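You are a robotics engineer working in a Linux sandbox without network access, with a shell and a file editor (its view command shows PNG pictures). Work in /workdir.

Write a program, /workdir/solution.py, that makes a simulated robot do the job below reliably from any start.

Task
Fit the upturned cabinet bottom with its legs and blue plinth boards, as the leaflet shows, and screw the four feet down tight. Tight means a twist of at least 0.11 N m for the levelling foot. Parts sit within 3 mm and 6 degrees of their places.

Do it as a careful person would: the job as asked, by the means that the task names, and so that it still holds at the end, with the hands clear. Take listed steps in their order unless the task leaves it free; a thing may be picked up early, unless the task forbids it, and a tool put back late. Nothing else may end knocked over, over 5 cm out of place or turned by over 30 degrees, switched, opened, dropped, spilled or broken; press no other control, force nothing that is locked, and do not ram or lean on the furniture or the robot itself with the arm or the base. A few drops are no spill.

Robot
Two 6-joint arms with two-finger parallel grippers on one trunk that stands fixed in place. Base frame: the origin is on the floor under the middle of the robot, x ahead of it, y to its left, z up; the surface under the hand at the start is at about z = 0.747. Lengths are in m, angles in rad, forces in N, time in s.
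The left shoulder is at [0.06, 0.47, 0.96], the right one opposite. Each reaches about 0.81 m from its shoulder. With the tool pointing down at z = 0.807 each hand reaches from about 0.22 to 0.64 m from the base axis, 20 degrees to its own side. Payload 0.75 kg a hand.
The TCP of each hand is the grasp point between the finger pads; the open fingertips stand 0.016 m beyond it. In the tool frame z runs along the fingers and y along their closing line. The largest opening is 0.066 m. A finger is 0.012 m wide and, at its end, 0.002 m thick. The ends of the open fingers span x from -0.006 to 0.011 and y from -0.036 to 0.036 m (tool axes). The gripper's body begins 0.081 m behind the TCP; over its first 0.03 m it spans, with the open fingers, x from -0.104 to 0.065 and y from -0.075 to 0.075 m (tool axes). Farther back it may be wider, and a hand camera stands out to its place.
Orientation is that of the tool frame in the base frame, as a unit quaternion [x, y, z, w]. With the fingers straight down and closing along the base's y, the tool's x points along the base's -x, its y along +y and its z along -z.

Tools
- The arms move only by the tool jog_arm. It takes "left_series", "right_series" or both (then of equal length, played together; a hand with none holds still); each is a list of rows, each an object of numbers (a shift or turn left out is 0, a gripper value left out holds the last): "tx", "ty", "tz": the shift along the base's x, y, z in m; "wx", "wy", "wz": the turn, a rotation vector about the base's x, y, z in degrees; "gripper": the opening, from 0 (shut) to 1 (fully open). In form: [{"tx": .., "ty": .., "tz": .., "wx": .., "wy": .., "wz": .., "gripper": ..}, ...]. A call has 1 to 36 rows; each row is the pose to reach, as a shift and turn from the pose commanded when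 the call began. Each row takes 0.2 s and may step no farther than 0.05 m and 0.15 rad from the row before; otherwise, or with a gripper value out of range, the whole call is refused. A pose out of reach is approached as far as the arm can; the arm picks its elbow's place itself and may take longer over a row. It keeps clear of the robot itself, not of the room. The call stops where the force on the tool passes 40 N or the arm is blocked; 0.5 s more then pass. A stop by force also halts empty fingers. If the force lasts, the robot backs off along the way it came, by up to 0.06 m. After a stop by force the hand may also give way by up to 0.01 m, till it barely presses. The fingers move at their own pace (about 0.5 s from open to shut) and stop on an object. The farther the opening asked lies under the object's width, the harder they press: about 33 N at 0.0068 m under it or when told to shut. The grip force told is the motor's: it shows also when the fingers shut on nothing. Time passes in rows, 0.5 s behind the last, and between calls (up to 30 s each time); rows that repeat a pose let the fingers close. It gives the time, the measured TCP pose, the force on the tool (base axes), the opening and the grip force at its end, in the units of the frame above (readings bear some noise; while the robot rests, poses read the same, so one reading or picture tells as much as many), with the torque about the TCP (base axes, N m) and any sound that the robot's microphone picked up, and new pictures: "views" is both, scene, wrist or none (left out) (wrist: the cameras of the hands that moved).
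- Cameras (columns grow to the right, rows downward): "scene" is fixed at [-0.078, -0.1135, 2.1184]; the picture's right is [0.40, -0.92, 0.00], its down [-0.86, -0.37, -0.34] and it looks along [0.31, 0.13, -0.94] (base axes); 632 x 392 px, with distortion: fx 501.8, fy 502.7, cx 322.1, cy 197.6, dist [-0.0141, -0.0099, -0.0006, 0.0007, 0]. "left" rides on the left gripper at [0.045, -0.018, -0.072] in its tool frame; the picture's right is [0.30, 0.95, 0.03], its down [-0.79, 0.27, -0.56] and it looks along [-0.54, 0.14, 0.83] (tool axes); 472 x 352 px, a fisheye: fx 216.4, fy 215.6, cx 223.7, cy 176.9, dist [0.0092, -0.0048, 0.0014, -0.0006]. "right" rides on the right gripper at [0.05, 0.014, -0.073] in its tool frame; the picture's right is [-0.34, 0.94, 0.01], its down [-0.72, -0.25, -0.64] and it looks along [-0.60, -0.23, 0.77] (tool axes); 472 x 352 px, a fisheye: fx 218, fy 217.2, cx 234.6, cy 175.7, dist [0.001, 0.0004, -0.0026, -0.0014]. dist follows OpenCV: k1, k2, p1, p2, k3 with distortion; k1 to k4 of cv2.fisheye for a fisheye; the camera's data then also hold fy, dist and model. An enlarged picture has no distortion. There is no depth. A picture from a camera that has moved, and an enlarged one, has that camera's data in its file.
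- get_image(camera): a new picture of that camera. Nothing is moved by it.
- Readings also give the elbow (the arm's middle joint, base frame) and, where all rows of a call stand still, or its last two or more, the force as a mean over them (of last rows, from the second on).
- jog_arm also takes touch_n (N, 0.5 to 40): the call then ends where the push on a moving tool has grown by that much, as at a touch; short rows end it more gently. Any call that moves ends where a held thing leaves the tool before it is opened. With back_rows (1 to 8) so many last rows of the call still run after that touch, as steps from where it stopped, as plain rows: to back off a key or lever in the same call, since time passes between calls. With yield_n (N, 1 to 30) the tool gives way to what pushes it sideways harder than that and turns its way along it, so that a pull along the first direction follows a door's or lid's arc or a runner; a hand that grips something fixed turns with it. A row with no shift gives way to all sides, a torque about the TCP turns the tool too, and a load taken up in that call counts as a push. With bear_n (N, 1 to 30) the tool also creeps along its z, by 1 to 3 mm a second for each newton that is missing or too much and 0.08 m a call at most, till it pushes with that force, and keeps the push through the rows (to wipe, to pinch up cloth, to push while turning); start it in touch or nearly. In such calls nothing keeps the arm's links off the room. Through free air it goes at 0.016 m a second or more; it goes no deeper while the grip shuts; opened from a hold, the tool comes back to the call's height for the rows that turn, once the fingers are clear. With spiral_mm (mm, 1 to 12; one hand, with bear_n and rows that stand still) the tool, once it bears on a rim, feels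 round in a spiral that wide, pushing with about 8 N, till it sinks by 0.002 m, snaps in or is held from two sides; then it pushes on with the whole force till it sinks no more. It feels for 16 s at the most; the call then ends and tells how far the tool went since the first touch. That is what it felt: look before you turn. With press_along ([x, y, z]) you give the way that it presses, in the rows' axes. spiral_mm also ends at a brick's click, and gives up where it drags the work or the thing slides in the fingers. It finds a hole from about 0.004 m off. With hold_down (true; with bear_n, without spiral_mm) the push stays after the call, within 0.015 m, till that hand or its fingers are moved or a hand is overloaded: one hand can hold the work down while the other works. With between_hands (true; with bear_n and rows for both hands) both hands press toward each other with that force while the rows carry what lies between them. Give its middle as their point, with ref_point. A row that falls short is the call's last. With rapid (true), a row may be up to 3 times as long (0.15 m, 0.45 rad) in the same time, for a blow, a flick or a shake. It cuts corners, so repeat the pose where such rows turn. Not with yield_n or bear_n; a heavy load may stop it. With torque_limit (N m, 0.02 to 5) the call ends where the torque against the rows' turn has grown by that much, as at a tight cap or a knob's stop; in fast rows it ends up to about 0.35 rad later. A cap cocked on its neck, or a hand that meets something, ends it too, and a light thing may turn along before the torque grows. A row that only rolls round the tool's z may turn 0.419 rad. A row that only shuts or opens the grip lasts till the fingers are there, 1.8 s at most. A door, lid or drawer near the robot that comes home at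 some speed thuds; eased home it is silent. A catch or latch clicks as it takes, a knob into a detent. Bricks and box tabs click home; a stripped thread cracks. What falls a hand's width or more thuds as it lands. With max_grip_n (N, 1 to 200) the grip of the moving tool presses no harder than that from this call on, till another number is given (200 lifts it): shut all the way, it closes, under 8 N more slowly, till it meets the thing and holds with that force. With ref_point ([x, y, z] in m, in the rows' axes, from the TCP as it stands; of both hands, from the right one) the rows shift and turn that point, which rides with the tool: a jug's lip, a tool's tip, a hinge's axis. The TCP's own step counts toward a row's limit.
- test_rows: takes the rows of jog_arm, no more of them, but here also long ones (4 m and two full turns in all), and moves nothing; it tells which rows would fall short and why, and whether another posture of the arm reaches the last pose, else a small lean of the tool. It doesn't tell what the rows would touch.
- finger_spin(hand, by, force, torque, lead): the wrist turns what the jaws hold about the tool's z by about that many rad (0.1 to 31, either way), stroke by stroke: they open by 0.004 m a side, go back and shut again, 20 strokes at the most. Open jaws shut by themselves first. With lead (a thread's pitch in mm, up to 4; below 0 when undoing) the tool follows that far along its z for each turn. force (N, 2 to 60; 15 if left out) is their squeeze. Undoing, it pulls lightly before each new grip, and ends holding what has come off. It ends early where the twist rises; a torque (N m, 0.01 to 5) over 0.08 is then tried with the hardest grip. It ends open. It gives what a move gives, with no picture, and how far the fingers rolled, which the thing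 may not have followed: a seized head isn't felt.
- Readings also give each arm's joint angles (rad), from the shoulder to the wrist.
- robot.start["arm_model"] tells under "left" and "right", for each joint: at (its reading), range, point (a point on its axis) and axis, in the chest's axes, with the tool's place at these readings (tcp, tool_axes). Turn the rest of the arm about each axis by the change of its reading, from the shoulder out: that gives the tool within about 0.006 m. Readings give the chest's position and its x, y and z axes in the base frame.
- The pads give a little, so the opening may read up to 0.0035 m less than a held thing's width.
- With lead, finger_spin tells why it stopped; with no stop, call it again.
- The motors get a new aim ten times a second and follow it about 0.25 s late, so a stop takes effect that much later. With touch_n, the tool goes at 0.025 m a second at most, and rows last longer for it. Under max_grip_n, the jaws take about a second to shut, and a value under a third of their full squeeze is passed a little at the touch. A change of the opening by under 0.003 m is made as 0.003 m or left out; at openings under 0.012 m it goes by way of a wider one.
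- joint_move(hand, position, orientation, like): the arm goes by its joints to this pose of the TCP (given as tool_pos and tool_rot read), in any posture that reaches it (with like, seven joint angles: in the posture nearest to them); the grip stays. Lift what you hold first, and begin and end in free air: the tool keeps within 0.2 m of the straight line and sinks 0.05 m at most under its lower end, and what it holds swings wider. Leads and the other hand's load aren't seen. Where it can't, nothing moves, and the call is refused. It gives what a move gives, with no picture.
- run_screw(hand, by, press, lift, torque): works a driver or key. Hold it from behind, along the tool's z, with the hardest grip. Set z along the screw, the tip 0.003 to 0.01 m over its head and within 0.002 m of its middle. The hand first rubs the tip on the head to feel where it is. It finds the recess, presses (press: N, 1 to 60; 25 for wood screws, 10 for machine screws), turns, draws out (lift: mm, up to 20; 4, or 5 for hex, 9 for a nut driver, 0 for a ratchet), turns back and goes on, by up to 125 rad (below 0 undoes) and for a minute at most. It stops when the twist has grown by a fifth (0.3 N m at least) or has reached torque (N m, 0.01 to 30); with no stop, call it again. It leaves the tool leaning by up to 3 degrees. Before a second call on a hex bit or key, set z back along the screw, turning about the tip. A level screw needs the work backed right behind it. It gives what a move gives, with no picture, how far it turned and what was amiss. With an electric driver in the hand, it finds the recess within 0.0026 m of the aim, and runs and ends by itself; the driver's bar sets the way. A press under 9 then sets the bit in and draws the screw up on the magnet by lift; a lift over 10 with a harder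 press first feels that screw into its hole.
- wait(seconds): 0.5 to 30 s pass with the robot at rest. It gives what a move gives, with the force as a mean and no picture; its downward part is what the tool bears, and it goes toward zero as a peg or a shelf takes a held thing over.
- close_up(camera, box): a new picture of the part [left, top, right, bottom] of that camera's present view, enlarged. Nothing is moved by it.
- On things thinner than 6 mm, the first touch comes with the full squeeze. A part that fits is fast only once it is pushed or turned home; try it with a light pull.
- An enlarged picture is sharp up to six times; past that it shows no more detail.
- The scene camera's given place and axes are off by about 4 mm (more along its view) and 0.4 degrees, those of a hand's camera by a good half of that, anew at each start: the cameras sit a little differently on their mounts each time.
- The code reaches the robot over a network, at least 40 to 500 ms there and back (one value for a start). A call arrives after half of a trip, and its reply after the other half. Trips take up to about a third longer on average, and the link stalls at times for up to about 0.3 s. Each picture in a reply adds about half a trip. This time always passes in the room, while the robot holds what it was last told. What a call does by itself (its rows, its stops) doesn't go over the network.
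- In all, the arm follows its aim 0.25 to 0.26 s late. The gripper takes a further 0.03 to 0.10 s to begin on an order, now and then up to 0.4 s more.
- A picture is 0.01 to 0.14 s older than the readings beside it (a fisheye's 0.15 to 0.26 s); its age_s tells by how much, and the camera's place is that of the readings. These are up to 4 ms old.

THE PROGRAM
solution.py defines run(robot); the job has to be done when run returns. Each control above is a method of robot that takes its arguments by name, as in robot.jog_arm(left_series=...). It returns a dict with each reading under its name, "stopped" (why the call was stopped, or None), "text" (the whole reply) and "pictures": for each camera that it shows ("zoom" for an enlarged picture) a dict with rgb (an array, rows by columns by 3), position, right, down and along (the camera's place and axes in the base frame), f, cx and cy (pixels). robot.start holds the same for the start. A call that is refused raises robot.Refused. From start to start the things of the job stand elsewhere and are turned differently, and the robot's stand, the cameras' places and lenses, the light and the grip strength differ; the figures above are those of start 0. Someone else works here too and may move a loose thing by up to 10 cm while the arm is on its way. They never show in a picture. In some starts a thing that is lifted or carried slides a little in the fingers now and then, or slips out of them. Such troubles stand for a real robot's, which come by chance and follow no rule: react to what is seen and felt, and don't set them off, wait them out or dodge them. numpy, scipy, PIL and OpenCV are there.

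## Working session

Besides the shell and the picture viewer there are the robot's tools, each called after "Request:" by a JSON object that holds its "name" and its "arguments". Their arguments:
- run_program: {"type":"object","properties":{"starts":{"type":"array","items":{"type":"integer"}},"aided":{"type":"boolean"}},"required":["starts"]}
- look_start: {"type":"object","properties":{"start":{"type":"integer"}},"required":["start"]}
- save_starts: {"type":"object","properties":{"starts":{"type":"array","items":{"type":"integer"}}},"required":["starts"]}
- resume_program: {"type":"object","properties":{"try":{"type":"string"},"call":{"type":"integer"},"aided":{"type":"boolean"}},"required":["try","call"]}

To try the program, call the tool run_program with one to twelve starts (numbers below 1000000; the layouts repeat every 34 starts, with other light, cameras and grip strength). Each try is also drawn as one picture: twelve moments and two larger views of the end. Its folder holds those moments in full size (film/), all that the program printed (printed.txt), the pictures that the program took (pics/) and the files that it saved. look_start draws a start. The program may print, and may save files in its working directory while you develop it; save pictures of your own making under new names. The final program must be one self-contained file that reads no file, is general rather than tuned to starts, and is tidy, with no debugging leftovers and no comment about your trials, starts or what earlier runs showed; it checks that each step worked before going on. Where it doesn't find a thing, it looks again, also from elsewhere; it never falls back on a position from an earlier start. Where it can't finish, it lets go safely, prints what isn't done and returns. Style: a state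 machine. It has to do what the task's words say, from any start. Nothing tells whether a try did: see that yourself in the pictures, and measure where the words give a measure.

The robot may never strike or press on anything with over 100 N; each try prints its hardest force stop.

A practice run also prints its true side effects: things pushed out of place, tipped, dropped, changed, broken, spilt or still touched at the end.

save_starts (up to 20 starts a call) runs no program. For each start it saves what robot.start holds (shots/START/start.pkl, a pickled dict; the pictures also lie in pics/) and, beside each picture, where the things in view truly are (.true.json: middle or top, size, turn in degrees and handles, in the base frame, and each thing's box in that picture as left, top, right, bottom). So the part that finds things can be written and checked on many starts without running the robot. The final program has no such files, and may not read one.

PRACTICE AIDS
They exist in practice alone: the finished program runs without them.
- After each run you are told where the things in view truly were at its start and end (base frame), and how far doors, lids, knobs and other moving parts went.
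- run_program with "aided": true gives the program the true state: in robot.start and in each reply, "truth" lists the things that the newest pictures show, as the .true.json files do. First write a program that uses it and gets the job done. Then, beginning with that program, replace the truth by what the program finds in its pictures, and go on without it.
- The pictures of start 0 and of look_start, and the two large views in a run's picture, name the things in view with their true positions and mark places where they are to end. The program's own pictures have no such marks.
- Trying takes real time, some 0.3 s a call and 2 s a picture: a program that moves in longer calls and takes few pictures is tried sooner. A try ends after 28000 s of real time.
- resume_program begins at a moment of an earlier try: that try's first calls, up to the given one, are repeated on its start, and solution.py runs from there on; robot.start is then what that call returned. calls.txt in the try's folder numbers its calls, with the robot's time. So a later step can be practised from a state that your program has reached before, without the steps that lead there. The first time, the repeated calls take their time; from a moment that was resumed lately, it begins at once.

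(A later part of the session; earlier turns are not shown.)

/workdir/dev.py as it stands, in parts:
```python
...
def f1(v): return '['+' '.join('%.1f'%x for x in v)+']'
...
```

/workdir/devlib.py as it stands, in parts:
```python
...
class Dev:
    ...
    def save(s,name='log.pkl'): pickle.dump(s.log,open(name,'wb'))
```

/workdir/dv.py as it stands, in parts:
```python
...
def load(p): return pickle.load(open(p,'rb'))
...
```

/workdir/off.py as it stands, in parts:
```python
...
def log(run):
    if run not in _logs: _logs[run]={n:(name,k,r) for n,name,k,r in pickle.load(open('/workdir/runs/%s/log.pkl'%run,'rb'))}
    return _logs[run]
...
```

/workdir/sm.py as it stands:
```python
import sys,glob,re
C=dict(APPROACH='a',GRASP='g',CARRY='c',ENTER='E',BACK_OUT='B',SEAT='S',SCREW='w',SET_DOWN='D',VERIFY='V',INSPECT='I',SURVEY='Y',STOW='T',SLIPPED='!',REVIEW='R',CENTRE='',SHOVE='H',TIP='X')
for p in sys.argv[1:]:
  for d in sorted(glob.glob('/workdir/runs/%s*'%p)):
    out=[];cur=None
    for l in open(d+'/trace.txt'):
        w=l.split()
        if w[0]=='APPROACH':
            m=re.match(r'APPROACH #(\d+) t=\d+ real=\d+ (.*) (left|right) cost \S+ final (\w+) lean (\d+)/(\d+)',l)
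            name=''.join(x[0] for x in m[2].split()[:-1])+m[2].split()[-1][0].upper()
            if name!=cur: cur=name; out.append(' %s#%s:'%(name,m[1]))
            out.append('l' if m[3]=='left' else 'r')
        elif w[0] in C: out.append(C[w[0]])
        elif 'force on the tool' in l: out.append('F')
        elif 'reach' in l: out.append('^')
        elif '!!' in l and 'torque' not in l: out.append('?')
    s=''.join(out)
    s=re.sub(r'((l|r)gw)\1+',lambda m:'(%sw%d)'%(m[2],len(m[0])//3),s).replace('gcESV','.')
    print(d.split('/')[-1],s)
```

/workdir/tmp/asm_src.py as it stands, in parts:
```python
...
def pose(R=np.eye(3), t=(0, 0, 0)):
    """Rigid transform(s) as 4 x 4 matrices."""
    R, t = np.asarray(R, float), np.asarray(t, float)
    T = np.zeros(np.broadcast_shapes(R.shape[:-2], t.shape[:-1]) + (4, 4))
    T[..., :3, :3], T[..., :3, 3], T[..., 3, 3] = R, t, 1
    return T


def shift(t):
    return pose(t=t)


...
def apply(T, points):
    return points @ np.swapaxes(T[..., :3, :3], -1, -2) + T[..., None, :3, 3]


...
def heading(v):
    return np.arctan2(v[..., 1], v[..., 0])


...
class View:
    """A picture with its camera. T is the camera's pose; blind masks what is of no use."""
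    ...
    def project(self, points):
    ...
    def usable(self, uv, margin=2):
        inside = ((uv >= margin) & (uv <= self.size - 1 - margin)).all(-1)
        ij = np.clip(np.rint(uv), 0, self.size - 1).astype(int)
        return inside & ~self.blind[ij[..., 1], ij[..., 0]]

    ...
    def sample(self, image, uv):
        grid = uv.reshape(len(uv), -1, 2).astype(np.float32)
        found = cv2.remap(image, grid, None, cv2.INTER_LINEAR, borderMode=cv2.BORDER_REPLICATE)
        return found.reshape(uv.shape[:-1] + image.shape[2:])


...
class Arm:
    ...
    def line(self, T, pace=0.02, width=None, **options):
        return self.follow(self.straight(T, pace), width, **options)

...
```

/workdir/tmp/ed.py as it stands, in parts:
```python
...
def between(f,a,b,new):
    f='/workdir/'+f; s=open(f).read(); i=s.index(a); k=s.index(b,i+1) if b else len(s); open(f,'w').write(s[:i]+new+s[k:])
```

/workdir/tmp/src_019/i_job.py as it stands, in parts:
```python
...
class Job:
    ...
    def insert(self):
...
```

```bash
cd /workdir && cat > tmp/e3.py <<'E'
import sys; sys.path.insert(0,'/workdir/tmp')
from ed import *
between('src/f_plan.py','    costs[index] = np.where(room < -squeeze','    return costs.reshape(shape)\n\n\nclass Move','''    wants = np.maximum(1 - np.array([room / (4 * MM), slack / 0.015, slack / 0.04]), 0)
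    costs[index] = np.where(room < -squeeze, np.inf,
                            (lean[index] / (30 * DEG)) ** 2 + 0.03 * spin ** 2 + [2, 1.5, 0.9] @ wants ** 2)
''')
E
python tmp/e3.py; cat tmp/pl2.py; S="1 22 0 2 10 30" bash tmp/dd.sh pl2 | cut -c1-400
```

```text
import sys; sys.path.insert(0,'/workdir')
from off import *
cv2.setNumThreads(1)
S=os.environ.get('S','0 1 2 13 14 21 22 24 29 31 49 51 54 64').split()
for st_ in S[int(sys.argv[1])::int(sys.argv[2])]:
    if '_' in st_:
        j=openrun(st_,cks(st_)[0]); old=j.kit; kit=j.kit=Kit(); kit.settle(old.P,old.k); j.views=[s[0] for s in j.sightings]; kit.leaflet=find_leaflet(kit,j.views); j.scan(j.views); j.hunts=99
        for p in kit.loose: p.inspected=True
    else: j=oldjob(int(st_)); kit=j.kit; kit.leaflet=find_leaflet(kit,j.views)
    t0=time.time(); line=''
    for s in kit.slots:
        st=j.choose()
        if st.__name__=='approach':
            m=j.move
            if m.cost>9 or j.part.T[2,2]<.95: line+=' %s%s%.1f%s'%(s.kind[:2],m.arm.side[0].upper(),m.cost,'' if m.final else '*')+('(t%.0f)'%(np.arccos(j.part.T[2,2])/DEG) if j.part.T[2,2]<.95 else '')
            kit.loose.remove(j.part)
        else:
            line+=' %s-NONE'%s.name; arms=list(j.arms.values()); g=kit.grasps(s.kind)
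            for p in [p for p in kit.loose if p.kind==s.kind]:
                t=kit.terrain(p); a=cost_table(arms,g,p.T[None],t,g.opening); e=j.slot_costs(cost_table(arms,g,kit.homes(s),t,g.width+9*MM,rise=s.rise*MM))
                line+='[%s t%.0f ev%.1f start %d/%.1f end %d/%.1f]'%(f1(at(inv(kit.P),kit.middle(p))/kit.k/MM),np.arccos(min(1,p.T[2,2]))/DEG,p.evidence,np.isfinite(a).sum(),a.min(),np.isfinite(e).sum(),e.min())
        s.done=True
    print(st_,'%.0fs'%(time.time()-t0),line,flush=True)
1 31s  leR9.1* loL14.7* shR12.3*
0 10s  soL0.6(t24) near right leg-NONE
Traceback (most recent call last):
  File "/workdir/tmp/pl2.py", line 9, in <module>
    else: j=oldjob(int(st_)); kit=j.kit; kit.leaflet=find_leaflet(kit,j.views)
            ~~~~~~^^^^^^^^^^
  File "/workdir/off.py", line 23, in oldjob
    j=Job(Fake); j.kit.settle(old.kit.P,old.kit.k); j.views=old.views; j.surveys=9; j.hunts=99; j.sightings=old.sightings
                                                            ^^^^^^^^^
AttributeError: 'Job' object has no attribute 'views'
22 28s  leR11.5* loL17.1* foR5.7(t44)
2 27s  near right leg-NONE loL2.3(t44)
Traceback (most recent call last):
  File "/workdir/tmp/pl2.py", line 9, in <module>
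    else: j=oldjob(int(st_)); kit=j.kit; kit.leaflet=find_leaflet(kit,j.views)
            ~~~~~~^^^^^^^^^^
  File "/workdir/off.py", line 21, in oldjob
    d=sorted(glob.glob('/workdir/runs/01[789]_start%d/job.pkl'%s))[-1]; old=load(d)
      ~~~~~~~~~~~~~~~~~~~~~~~~~~~~~~~~~~~~~~~~~~~~~~~~~~~~~~~~~~~~^^^^
IndexError: list index out of range
```

Request:
{"name": "run_program", "arguments": {"starts": [69,68,36,78], "aided": true}}

```text
start 69: the simulator could not run this start; take another

start 68: the simulator could not run this start; take another

start 36: the simulator could not run this start; take another

start 78: the simulator could not run this start; take another
```

```bash
cd /workdir; df -h /workdir /tmp | cat; free -m; ls runs | tail -5; du -sh runs; ls runs/035* 2>/dev/null | head -20; ps aux --sort=-rss | head -5 | cut -c1-150
```

```text
Filesystem      Size  Used Avail Use% Mounted on
/dev/vda        252G   29G   53G  35% /
/dev/vda        252G   29G   53G  35% /
               total        used        free      shared  buff/cache   available
Mem:            3984         378        3026          13         816        3606
Swap:              0           0           0
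033_start83
034_start35
034_start48
034_start56
034_start58
27G	runs
USER       PID %CPU %MEM    VSZ   RSS TTY      STAT START   TIME COMMAND
root         1  0.3  0.3  68128 14840 ?        S<Ll 07:05   2:28 /process_api --firecracker-init --addr 0.0.0.0:2024 --max-ws-buffer-size 32768 --bloc
agent    22020  0.0  0.1   7112  4240 ?        R    19:18   0:00 ps aux --sort=-rss
agent      890  0.0  0.0   6308  3784 ?        Ss   07:07   0:00 bash /dev/fd/3
```

```bash
cd /workdir && du -s runs/* | sort -n | tail -8 | awk '{printf "%s %dM; ",$2,$1/1000}'; rm -f runs/02[0-9]_*/ck*.pkl runs/030_*/ck*.pkl; du -sh runs; ls -la runs/034_start48/ck1066.pkl runs/034_start48/log.pkl
```

```text
runs/031_start88 1642M; runs/031_start48 1735M; runs/034_start48 1778M; runs/028_start7 1973M; runs/034_start58 2032M; runs/034_start56 2079M; runs/031_start56 2335M; runs/023_start0 2517M; 20G	runs
-rw-r--r-- 1 agent agent  15660960 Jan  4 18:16 runs/034_start48/ck1066.pkl
-rw-r--r-- 1 agent agent 220785118 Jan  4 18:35 runs/034_start48/log.pkl
```

Request:
{"name": "run_program", "arguments": {"starts": [103,102,70,112], "aided": true}}

```text
start 103: the program ran to its end; ended at 2516 s after 1496 calls; force stops 0; side effects: pb foot1 is still touched; picture: runs/036_start103/film.png
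truly, at the start (base frame, m): leg socket middle [0.527, 0.259, 0.771], turned 63.0 degrees; square leg middle [0.644, -0.078, 0.787], turned -69.0 degrees; leg socket middle [0.479, 0.171, 0.771], turned 49.0 degrees; square leg middle [0.425, -0.071, 0.789], turned 64.0 degrees; leg socket middle [0.437, 0.119, 0.771], turned 15.0 degrees; square leg middle [0.481, -0.103, 0.789], turned 60.0 degrees; leg socket middle [0.393, 0.024, 0.771], turned 57.0 degrees; square leg middle [0.591, -0.147, 0.787], turned -146.0 degrees; long plinth board middle [0.763, 0.399, 0.787], turned -19.0 degrees; short plinth board middle [0.329, -0.175, 0.787], turned 150.0 degrees; long plinth board middle [0.68, 0.34, 0.787], turned -29.0 degrees; short plinth board middle [0.467, -0.256, 0.787], turned 150.0 degrees; levelling foot middle [0.332, -0.1, 0.769], turned 6.0 degrees; levelling foot middle [0.389, -0.132, 0.769], turned -121.0 degrees; levelling foot middle [0.445, -0.165, 0.769], turned 25.0 degrees; levelling foot middle [0.502, -0.198, 0.769], turned -125.0 degrees
truly, at the end (base frame, m): leg socket middle [0.587, 0.151, 0.775], turned 59.0 degrees; square leg middle [0.512, 0.023, 0.806], turned -31.0 degrees; leg socket middle [0.512, 0.022, 0.775], turned 59.0 degrees; leg socket middle [0.653, 0.113, 0.775], turned 58.0 degrees; square leg middle [0.578, -0.016, 0.806], turned 150.0 degrees; leg socket middle [0.578, -0.015, 0.775], turned 60.0 degrees; square leg middle [0.587, 0.151, 0.806], turned -121.0 degrees; long plinth board middle [0.541, 0.091, 0.802], turned -121.0 degrees; short plinth board middle [0.528, -0.029, 0.802], turned 151.0 degrees; long plinth board middle [0.624, 0.044, 0.802], turned 60.0 degrees; short plinth board middle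 [0.638, 0.164, 0.802], turned -30.0 degrees; levelling foot middle [0.587, 0.151, 0.845], turned -30.0 degrees; levelling foot middle [0.653, 0.113, 0.84], turned -110.0 degrees; levelling foot middle [0.512, 0.023, 0.846], turned 122.0 degrees; levelling foot middle [0.578, -0.016, 0.846], turned -113.0 degrees; cabinet bottom panel middle [0.583, 0.068, 0.76], turned -120.0 degrees
DEV ABORT release 1496
12 done; reviews 0 real 4198

start 102: the program ran to its end; ended at 2325 s after 1197 calls; force stops 0; side effects: none; picture: runs/036_start102/film.png
truly, at the start (base frame, m): leg socket middle [0.515, 0.449, 0.77], turned -85.0 degrees; square leg middle [0.553, 0.06, 0.794], turned -92.0 degrees; leg socket middle [0.305, 0.131, 0.778], turned -99.0 degrees; square leg middle [0.278, 0.242, 0.794], turned 98.0 degrees; leg socket middle [0.515, -0.21, 0.777], turned -133.0 degrees; square leg middle [0.515, -0.136, 0.794], turned 154.0 degrees; leg socket middle [0.267, -0.027, 0.778], turned 163.0 degrees; square leg middle [0.469, -0.136, 0.796], turned 81.0 degrees; long plinth board middle [0.463, 0.27, 0.794], turned -18.0 degrees; short plinth board middle [0.288, -0.247, 0.794], turned 171.0 degrees; long plinth board middle [0.431, 0.355, 0.794], turned -12.0 degrees; short plinth board middle [0.446, -0.273, 0.794], turned 171.0 degrees; levelling foot middle [0.264, -0.175, 0.776], turned -137.0 degrees; levelling foot middle [0.329, -0.185, 0.776], turned -9.0 degrees; levelling foot middle [0.297, -0.287, 0.772], turned -29.0 degrees; levelling foot middle [0.293, 0.055, 0.772], turned 106.0 degrees
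truly, at the end (base frame, m): leg socket middle [0.415, 0.148, 0.782], turned -100.0 degrees; square leg middle [0.415, 0.149, 0.813], turned 80.0 degrees; leg socket middle [0.489, 0.136, 0.782], turned -99.0 degrees; square leg middle [0.49, 0.136, 0.813], turned 171.0 degrees; leg socket middle [0.39, 0.002, 0.782], turned -100.0 degrees; leg socket middle [0.465, -0.011, 0.782], turned -99.0 degrees; square leg middle [0.465, -0.011, 0.813], turned 171.0 degrees; long plinth board middle [0.393, 0.077, 0.809], turned -100.0 degrees; short plinth board middle [0.458, 0.179, 0.809], turned -9.0 degrees; long plinth board middle [0.487, 0.062, 0.809], turned 81.0 degrees; short plinth board middle [0.421, -0.039, 0.809], turned 171.0 degrees; levelling foot middle [0.415, 0.149, 0.847], turned 134.0 degrees; levelling foot middle [0.465, -0.011, 0.847], turned 0.0 degrees; levelling foot middle [0.39, 0.002, 0.847], turned -117.0 degrees; levelling foot middle [0.49, 0.136, 0.847], turned 85.0 degrees
truly, parts that move: grinder pad turns from 0 (shut) to 360 (open) degrees: -0 at the start, -0 to 12.2 on the way, 12.2 at the end; spindle lock button slides from 0 (shut) to 4 (open) mm: -0 at the start, -0 to -0 on the way, -0 at the end
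16 done; reviews 3 real 3854 flB(1.1,-0.6,0.3) nlB(0.4,0.3,0.3) lsB(0.8,0.2,0.3) rsB(1.6,0.7,0.3) flF(0.4,-0.7,0.8) frF(-0.2,-0.3,0.8) nlF(0.8,-0.1,0.8) nrF(0.2,0.3,0.8)

start 70: the program ran to its end; ended at 2689 s after 1145 calls; force stops 0; side effects: none; picture: runs/036_start70/film.png
truly, at the start (base frame, m): leg socket middle [0.459, 0.246, 0.783], turned -17.0 degrees; square leg middle [0.294, -0.143, 0.801], turned 79.0 degrees; leg socket middle [0.383, 0.21, 0.783], turned 97.0 degrees; square leg middle [0.356, -0.155, 0.801], turned 79.0 degrees; leg socket middle [0.298, 0.014, 0.783], turned -180.0 degrees; square leg middle [0.562, -0.084, 0.799], turned -170.0 degrees; leg socket middle [0.302, -0.052, 0.784], turned 90.0 degrees; square leg middle [0.549, -0.16, 0.799], turned -3.0 degrees; long plinth board middle [0.505, 0.439, 0.769], turned -7.0 degrees; short plinth board middle [0.317, -0.263, 0.799], turned 169.0 degrees; long plinth board middle [0.504, 0.291, 0.799], turned -23.0 degrees; short plinth board middle [0.453, -0.311, 0.799], turned 169.0 degrees; levelling foot middle [0.28, -0.21, 0.782], turned -105.0 degrees; levelling foot middle [0.298, -0.334, 0.766], turned -151.0 degrees; levelling foot middle [0.404, -0.235, 0.782], turned 180.0 degrees; levelling foot middle [0.387, -0.354, 0.766], turned -34.0 degrees
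truly, at the end (base frame, m): leg socket middle [0.437, 0.097, 0.787], turned 78.0 degrees; square leg middle [0.509, 0.082, 0.817], turned 168.0 degrees; leg socket middle [0.408, -0.044, 0.787], turned -102.0 degrees; square leg middle [0.48, -0.058, 0.817], turned 78.0 degrees; leg socket middle [0.508, 0.082, 0.787], turned -102.0 degrees; square leg middle [0.408, -0.043, 0.817], turned -103.0 degrees; leg socket middle [0.48, -0.058, 0.787], turned 78.0 degrees; square leg middle [0.437, 0.098, 0.817], turned 79.0 degrees; long plinth board middle [0.413, 0.029, 0.813], turned -101.0 degrees; short plinth board middle [0.436, -0.085, 0.813], turned 169.0 degrees; long plinth board middle [0.503, 0.011, 0.813], turned 78.0 degrees; short plinth board middle [0.478, 0.126, 0.813], turned -11.0 degrees; levelling foot middle [0.437, 0.098, 0.85], turned -154.0 degrees; levelling foot middle [0.509, 0.082, 0.85], turned -170.0 degrees; levelling foot middle [0.48, -0.058, 0.85], turned 113.0 degrees; levelling foot middle [0.408, -0.043, 0.85], turned 162.0 degrees
16 done; reviews 2 real 4079 flB(0.8,-0.0,0.1) nlB(0.6,0.8,0.1) lsB(1.4,1.9,0.1) rsB(0.6,1.1,0.1) flF(-0.1,-0.8,0.7) frF(0.3,-0.2,0.7) nlF(1.3,0.0,0.7) nrF(0.7,0.4,0.7)

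start 112: the program ran to its end; ended at 2541 s after 1169 calls; force stops 0; side effects: grinder was pushed out of place; picture: runs/036_start112/film.png
truly, at the start (base frame, m): leg socket middle [0.426, 0.485, 0.762], turned -175.0 degrees; square leg middle [0.35, -0.075, 0.791], turned 90.0 degrees; leg socket middle [0.353, 0.195, 0.774], turned 154.0 degrees; square leg middle [0.631, 0.075, 0.776], turned 90.0 degrees; leg socket middle [0.341, 0.074, 0.774], turned 108.0 degrees; square leg middle [0.447, -0.067, 0.798], turned 26.0 degrees; leg socket middle [0.342, 0.002, 0.774], turned 90.0 degrees; square leg middle [0.602, 0.131, 0.789], turned 6.0 degrees; long plinth board middle [0.452, 0.307, 0.789], turned -4.0 degrees; short plinth board middle [0.383, -0.204, 0.789], turned -180.0 degrees; long plinth board middle [0.444, 0.395, 0.789], turned -2.0 degrees; short plinth board middle [0.533, -0.204, 0.789], turned -180.0 degrees; levelling foot middle [0.351, -0.142, 0.772], turned -171.0 degrees; levelling foot middle [0.412, -0.141, 0.772], turned 157.0 degrees; levelling foot middle [0.473, -0.141, 0.772], turned 103.0 degrees; levelling foot middle [0.621, -0.152, 0.758], turned -51.0 degrees
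truly, at the end (base frame, m): leg socket middle [0.511, 0.179, 0.778], turned 90.0 degrees; square leg middle [0.511, 0.179, 0.807], turned 180.0 degrees; leg socket middle [0.512, 0.04, 0.778], turned 90.0 degrees; square leg middle [0.441, 0.04, 0.807], turned 89.0 degrees; leg socket middle [0.441, 0.179, 0.778], turned 90.0 degrees; square leg middle [0.511, 0.04, 0.807], turned 90.0 degrees; leg socket middle [0.441, 0.04, 0.778], turned 90.0 degrees; square leg middle [0.44, 0.179, 0.807], turned -90.0 degrees; long plinth board middle [0.432, 0.11, 0.803], turned -89.0 degrees; short plinth board middle [0.476, 0.006, 0.803], turned 0.0 degrees; long plinth board middle [0.52, 0.11, 0.803], turned 90.0 degrees; short plinth board middle [0.474, 0.215, 0.803], turned 1.0 degrees; levelling foot middle [0.511, 0.179, 0.838], turned 24.0 degrees; levelling foot middle [0.44, 0.179, 0.838], turned 18.0 degrees; levelling foot middle [0.511, 0.04, 0.838], turned -42.0 degrees; levelling foot middle [0.441, 0.04, 0.838], turned -152.0 degrees
16 done; reviews 2 real 4251 flB(0.4,0.3,-0.1) nlB(0.6,0.2,-0.1) lsB(1.7,2.0,-0.1) rsB(0.3,0.6,-0.1) flF(-0.1,0.4,-0.4) frF(-0.1,0.8,-0.4) nlF(0.1,0.7,-0.4) nrF(0.1,0.1,-0.4)
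```

```bash
cd /workdir; python sm.py 036 | cut -c1-1100
```

```text
036_start102 Y flS#22:l. frS#54:rr. nlS#94:lgl. nrS#134:r. flL#168:l. frL#203:r. nlL#240:l. nrL#276:r. flB#311:l. nlB#348:l. lsB#380:rgc?Irgc?IrgcDl. rsB#491:r.rgSVrgSV flF#571:lgcEwlgw frF#619:rgcEw(rw3) nlF#699:lg^^lgcEBEwlgw nrF#775:rgcEBEwlgw flF#848:(lw4)V frF#905:(rw6)rgrgwV nlF#1009:(lw4)V nrF#1064:(lw4)VR nlF#1129:lgVR lsB#1150:lgV rsB#1165:rgVR
036_start103 Y flS#22:lgcEBEBESV frS#88:r. nlS#125:l. nrS#157:l. flL#189:l. frL#224:r. nlL#267:rgcDl. nrL#331:r. flB#370:lgcDr. nlB#430:l. lsB#469:rgcDlgcEBEBESV rsB#585:rgcDlgcETcDlgcEBETcDlgcEBESVlgSV flF#775:lgcEw(lw4) frF#864:rgcEw(rw4) nlF#954:lgcEw(lw3) nrF#1026:rgcEw(lw3) flF#1112:(lw31)
036_start112 Y flS#22:l. frS#54:lgcEBESV nlS#98:l. nrS#126:l. flL#155:lgcEBESV frL#199:l. nlL#232:l. nrL#263:lgcDIll. flB#330:l. nlB#364:l. lsB#395:rgcDl. rsB#463:r.lgSV flF#530:lgcEwlgw frF#575:rgcEw(lw2)lglgw nlF#666:rgcDlgcEBEwlgw nrF#752:rIrgcDlgcEwlgw flF#833:(lw4)V frF#889:(lw9)V nlF#1007:(lw4)V nrF#1063:(lw4)VR flF#1127:lgV nlF#1144:lgVR
036_start70 Y flS#21:l. frS#52:r. nlS#85:l. nrS#118:l. flL#151:l. frL#184:r. nlL#221:r. nrL#260:r. flB#297:lgcDr. nlB#356:l. lsB#390:rgcDl. rsB#473:r. flF#520:rgcDlgcEw(lw3) frF#618:rgcEw(rw2) nlF#674:rgcDlgcEwlgw nrF#743:rgcEwrgw flF#793:(lw7)V frF#886:(rw7)V nlF#980:(lw4)V nrF#1035:(rw4)VR flF#1102:lgV nlF#1122:lgVR
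```

View /workdir/runs/036_start112/film.png

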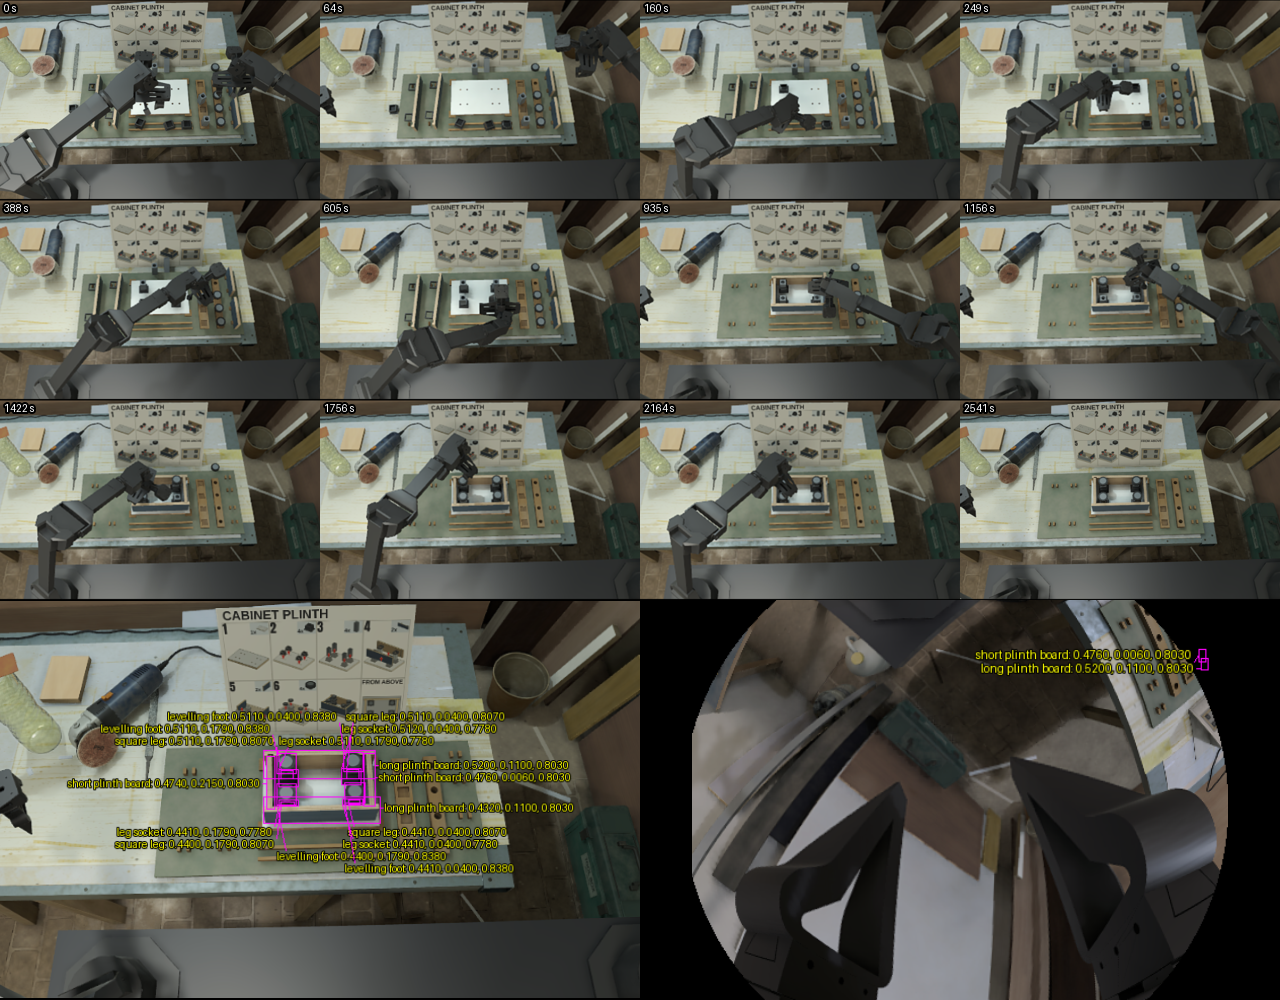

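```bash
cd /workdir && grep -E "^APPROACH" runs/036_start112/trace.txt | head -10 | cut -c1-130; python - <<'E'
import sys; sys.path.insert(0,'/workdir')
from off import *
L=log('036_start112')
for n,(name,k,r) in L.items():
    if name=='jog_arm' and 200<r['clock']<620 and r['left_tool_pos'][1]>0.35: print(n,r['clock'],f1(np.array(r['left_tool_pos'])*1e3),r['left_force'],f1(Rotation.from_quat(r['left_tool_rot']).as_matrix()[:,2]),f1(Rotation.from_quat(r['left_tool_rot']).as_matrix()[:,0]))
print({t['name'] for n,(name,k,r) in L.items() for t in r.get('truth') or []})
E
```

```text
APPROACH #22 t=64 real=134 far left socket left cost 0.0 final True lean 0/0 at [426.2 486.9 757.9]
APPROACH #54 t=152 real=232 far right socket left cost 1.5 final True lean 15/15 at [352.7 196.6 770.4]
APPROACH #98 t=221 real=338 near left socket left cost 0.0 final True lean 0/0 at [341.3 74.5 767.1]
APPROACH #126 t=267 real=403 near right socket left cost 0.2 final True lean 8/7 at [340.9 2.1 768.1]
APPROACH #155 t=312 real=473 far left leg left cost 0.9 final True lean 16/15 at [349.5 -74.9 787.9]
APPROACH #199 t=380 real=590 far right leg left cost 2.6 final True lean 30/30 at [447.2 -67.2 795.0]
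APPROACH #232 t=431 real=678 near left leg left cost 2.3 final True lean 23/23 at [602.8 131.6 784.7]
APPROACH #263 t=482 real=756 near right leg left cost 22.1 final False lean 40/7 at [632.0 74.7 771.6]
APPROACH #289 t=544 real=831 near right leg left cost 12.7 final False lean 7/0 at [586.6 416.9 764.3]
APPROACH #291 t=560 real=845 near right leg left cost 8.1 final True lean 42/52 at [586.6 416.9 764.3]
272 512.4 [583.9 435.6 898.4] [1.0, -0.4, 1.3] [0.0 -0.2 -1.0] [0.0 -1.0 0.2]
273 514.2 [585.0 435.7 802.2] [1.1, -1.0, 1.8] [-0.0 -0.2 -1.0] [0.0 -1.0 0.2]
276 518.6 [582.5 433.1 782.7] [2.1, -0.5, 4.9] [-0.0 -0.0 -1.0] [0.1 -1.0 0.0]
277 520.6 [581.1 434.2 782.8] [0.3, -0.9, 5.5] [-0.0 -0.0 -1.0] [0.1 -1.0 0.0]
278 521.8 [582.5 434.2 781.5] [-10.4, 1.4, 5.9] [-0.0 -0.0 -1.0] [0.1 -1.0 0.0]
279 523.0 [582.4 434.7 780.2] [5.5, 0.1, 5.4] [-0.0 -0.0 -1.0] [0.1 -1.0 0.0]
280 524.2 [582.3 434.7 780.0] [-0.5, 0.6, 6.9] [-0.0 -0.0 -1.0] [0.1 -1.0 0.0]
281 525.7 [582.4 434.6 779.8] [5.4, 0.5, 2.7] [-0.0 -0.0 -1.0] [0.1 -1.0 0.0]
282 526.9 [581.2 434.9 778.9] [-4.5, -0.1, 0.2] [-0.0 -0.0 -1.0] [0.1 -1.0 0.0]
283 528.7 [578.5 434.9 812.8] [0.2, 0.6, -3.9] [-0.0 -0.0 -1.0] [0.1 -1.0 0.0]
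284 534.7 [552.2 454.9 924.0] [8.3, -0.6, -1.1] [-0.0 -0.0 -1.0] [-0.6 0.8 -0.0]
286 538.9 [523.1 393.9 961.1] [8.1, -0.6, 0.0] [-0.0 -0.0 -1.0] [-1.0 -0.2 0.0]
288 543.7 [577.8 363.5 926.4] [-11.4, 2.1, -1.2] [-0.0 -0.0 -1.0] [-0.2 -1.0 0.0]
290 560.5 [604.7 565.9 876.0] [0.7, 0.5, 1.7] [-0.0 -0.0 -1.0] [-1.0 -0.1 0.0]
292 564.4 [606.2 565.8 874.4] [-1.5, -0.5, 1.9] [0.0 -0.0 -1.0] [-1.0 -0.1 0.0]
294 570.9 [583.6 439.9 844.7] [-5.2, -4.2, 18.0] [0.2 -0.7 -0.7] [0.0 -0.7 0.7]
296 573.8 [583.8 432.7 814.4] [-4.2, -4.2, 8.3] [0.2 -0.6 -0.8] [0.0 -0.8 0.7]
297 575.9 [583.2 443.7 813.0] [-9.6, -5.1, 10.6] [0.2 -0.6 -0.8] [0.1 -0.8 0.6]
298 577.9 [581.5 445.6 811.0] [-10.1, -5.1, 10.1] [0.2 -0.6 -0.8] [0.1 -0.8 0.6]
300 580.2 [582.0 451.2 775.5] [-10.7, -3.3, 5.3] [0.1 -0.6 -0.8] [0.1 -0.8 0.6]
301 581.4 [584.4 448.6 776.1] [-0.5, 0.3, -2.6] [0.1 -0.6 -0.8] [0.1 -0.8 0.6]
302 582.8 [585.6 445.4 776.5] [1.6, 1.1, 0.5] [0.1 -0.6 -0.8] [0.1 -0.8 0.6]
303 584.8 [581.3 443.2 814.8] [9.0, 3.0, -2.7] [0.1 -0.6 -0.8] [0.1 -0.8 0.6]
{'leg socket', 'short plinth board', 'levelling foot', 'square leg', 'long plinth board'}
```

```bash
cd /workdir && python - <<'E'
from PIL import Image
import glob
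fs=sorted(glob.glob('runs/036_start112/film/*'))
ims=[Image.open(fs[i]) for i in (3,4,5)]; print(ims[0].size)
fs=sorted(glob.glob('runs/036_start102/film/*'))
ims+=[Image.open(fs[i]) for i in (0,4,11)]
w,h=ims[0].size
W=Image.new('RGB',(3*420,2*380))
for i,im in enumerate(ims): W.paste(im.crop((0,0,int(w*.52),int(h*.75))).resize((420,380),Image.LANCZOS),(i%3*420,i//3*380))
W.save('tmp/m.png')
E
```

```text
(640, 400)
```

View /workdir/tmp/m.png

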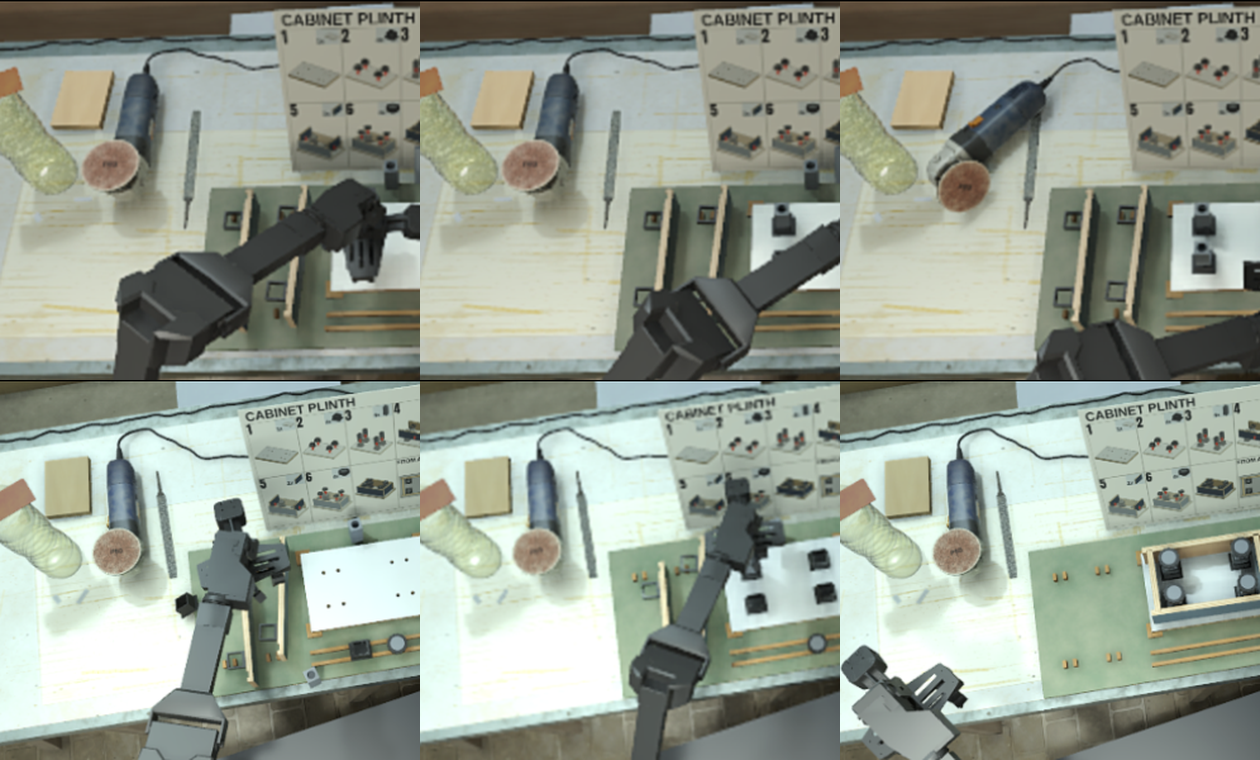

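```bash
cd /workdir && cat > tmp/cl.py <<'E'
import sys; sys.path.insert(0,'/workdir')
from off import *
ims=[]
for s in range(34):
    st=load('/workdir/shots/%d/start.pkl'%s)
    import json
    f=glob.glob('/workdir/shots/%d/pics/*scene*.true.json'%s)[0]; tr=json.load(open(f)); tr=tr if isinstance(tr,list) else tr.get('things',tr)
    p=[t for t in tr if 'panel' in t['name']]
    if not p: print(s,'none'); continue
    p=p[0]; yaw=p['yaw']%180*DEG; P=pose(rot(yaw*Z),np.array(p['centre'])-[0,0,0.018])
    v=View(st['pictures']['scene']); y,x=np.meshgrid(np.arange(-0.5,0.32,0.004),np.arange(0.85,-0.6,-0.004),indexing='ij')
    uv=v.project(apply(P,np.stack([x,y,0*x],-1).reshape(-1,3)).reshape(x.shape+(3,))); im=v.sample(v.rgb,uv)*v.usable(uv)[...,None]; ims.append(im)
ims=np.array(ims); print(ims.shape)
def grid(im):
    im=np.ascontiguousarray(im.astype(np.uint8))
    for x in np.arange(-0.5,0.8,0.1): cv2.line(im,(int((0.85-x)/0.004),0),(int((0.85-x)/0.004),8),(255,0,0))
    return im
W=np.vstack([np.hstack([grid(ims[(r*3+c)*2%len(ims)]) for c in range(3)]) for r in range(4)])
Image.fromarray(W).save('/workdir/tmp/m.png')
E
python tmp/cl.py
```

```text
0 none
1 none
2 none
3 none
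4 none
5 none
6 none
7 none
8 none
9 none
10 none
11 none
12 none
13 none
14 none
15 none
16 none
17 none
18 none
19 none
20 none
21 none
22 none
23 none
24 none
25 none
26 none
27 none
28 none
29 none
30 none
31 none
32 none
33 none
(0,)Traceback (most recent call last):
  File "/workdir/tmp/cl.py", line 18, in <module>
    W=np.vstack([np.hstack([grid(ims[(r*3+c)*2%len(ims)]) for c in range(3)]) for r in range(4)])
                                     ~~~~~~~~~^~~~~~~~~
ZeroDivisionError: integer modulo by zero
```

View /workdir/tmp/m.png

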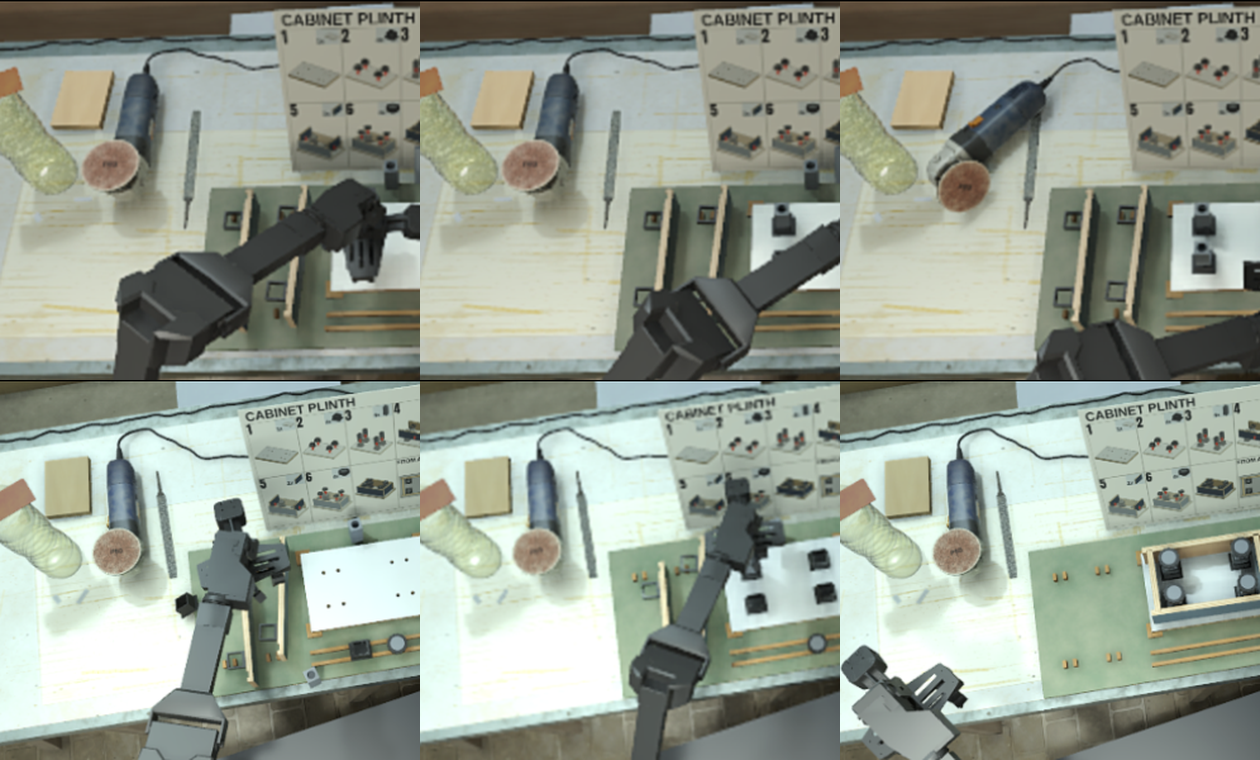

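```bash
cd /workdir && cat > tmp/cl.py <<'E'
import sys; sys.path.insert(0,'/workdir')
from off import *
ims=[]; done=set()
for d in sorted(glob.glob('/workdir/runs/01[789]_start*/job.pkl'))[::-1]:
    s=int(re.findall(r'start(\d+)',d)[0])%34
    if s in done: continue
    try: P=load(d).kit.P@shift(-0.026*Z)
    except Exception as e: continue
    done.add(s); st=load('/workdir/shots/%d/start.pkl'%s)
    v=View(st['pictures']['scene']); y,x=np.meshgrid(np.arange(-0.5,0.32,0.004),np.arange(0.85,-0.6,-0.004),indexing='ij')
    uv=v.project(apply(P,np.stack([x,y,0*x],-1).reshape(-1,3)).reshape(x.shape+(3,))); im=np.ascontiguousarray((v.sample(v.rgb,uv)*v.usable(uv)[...,None]).astype(np.uint8))
    for x in (0.45,0.5): cv2.line(im,(int((0.85-x)/0.004),0),(int((0.85-x)/0.004),205),(255,0,0))
    cv2.putText(im,'%d %.0f'%(s,heading(P[:3,0])/DEG),(280,195),0,0.5,(255,255,0)); ims.append(im)
print(len(ims))
W=np.vstack([np.hstack([ims[(r*3+c)%len(ims)] for c in range(3)]) for r in range(5)])
Image.fromarray(W).save('/workdir/tmp/clutter.png')
E
python tmp/cl.py
```

```text
15
```

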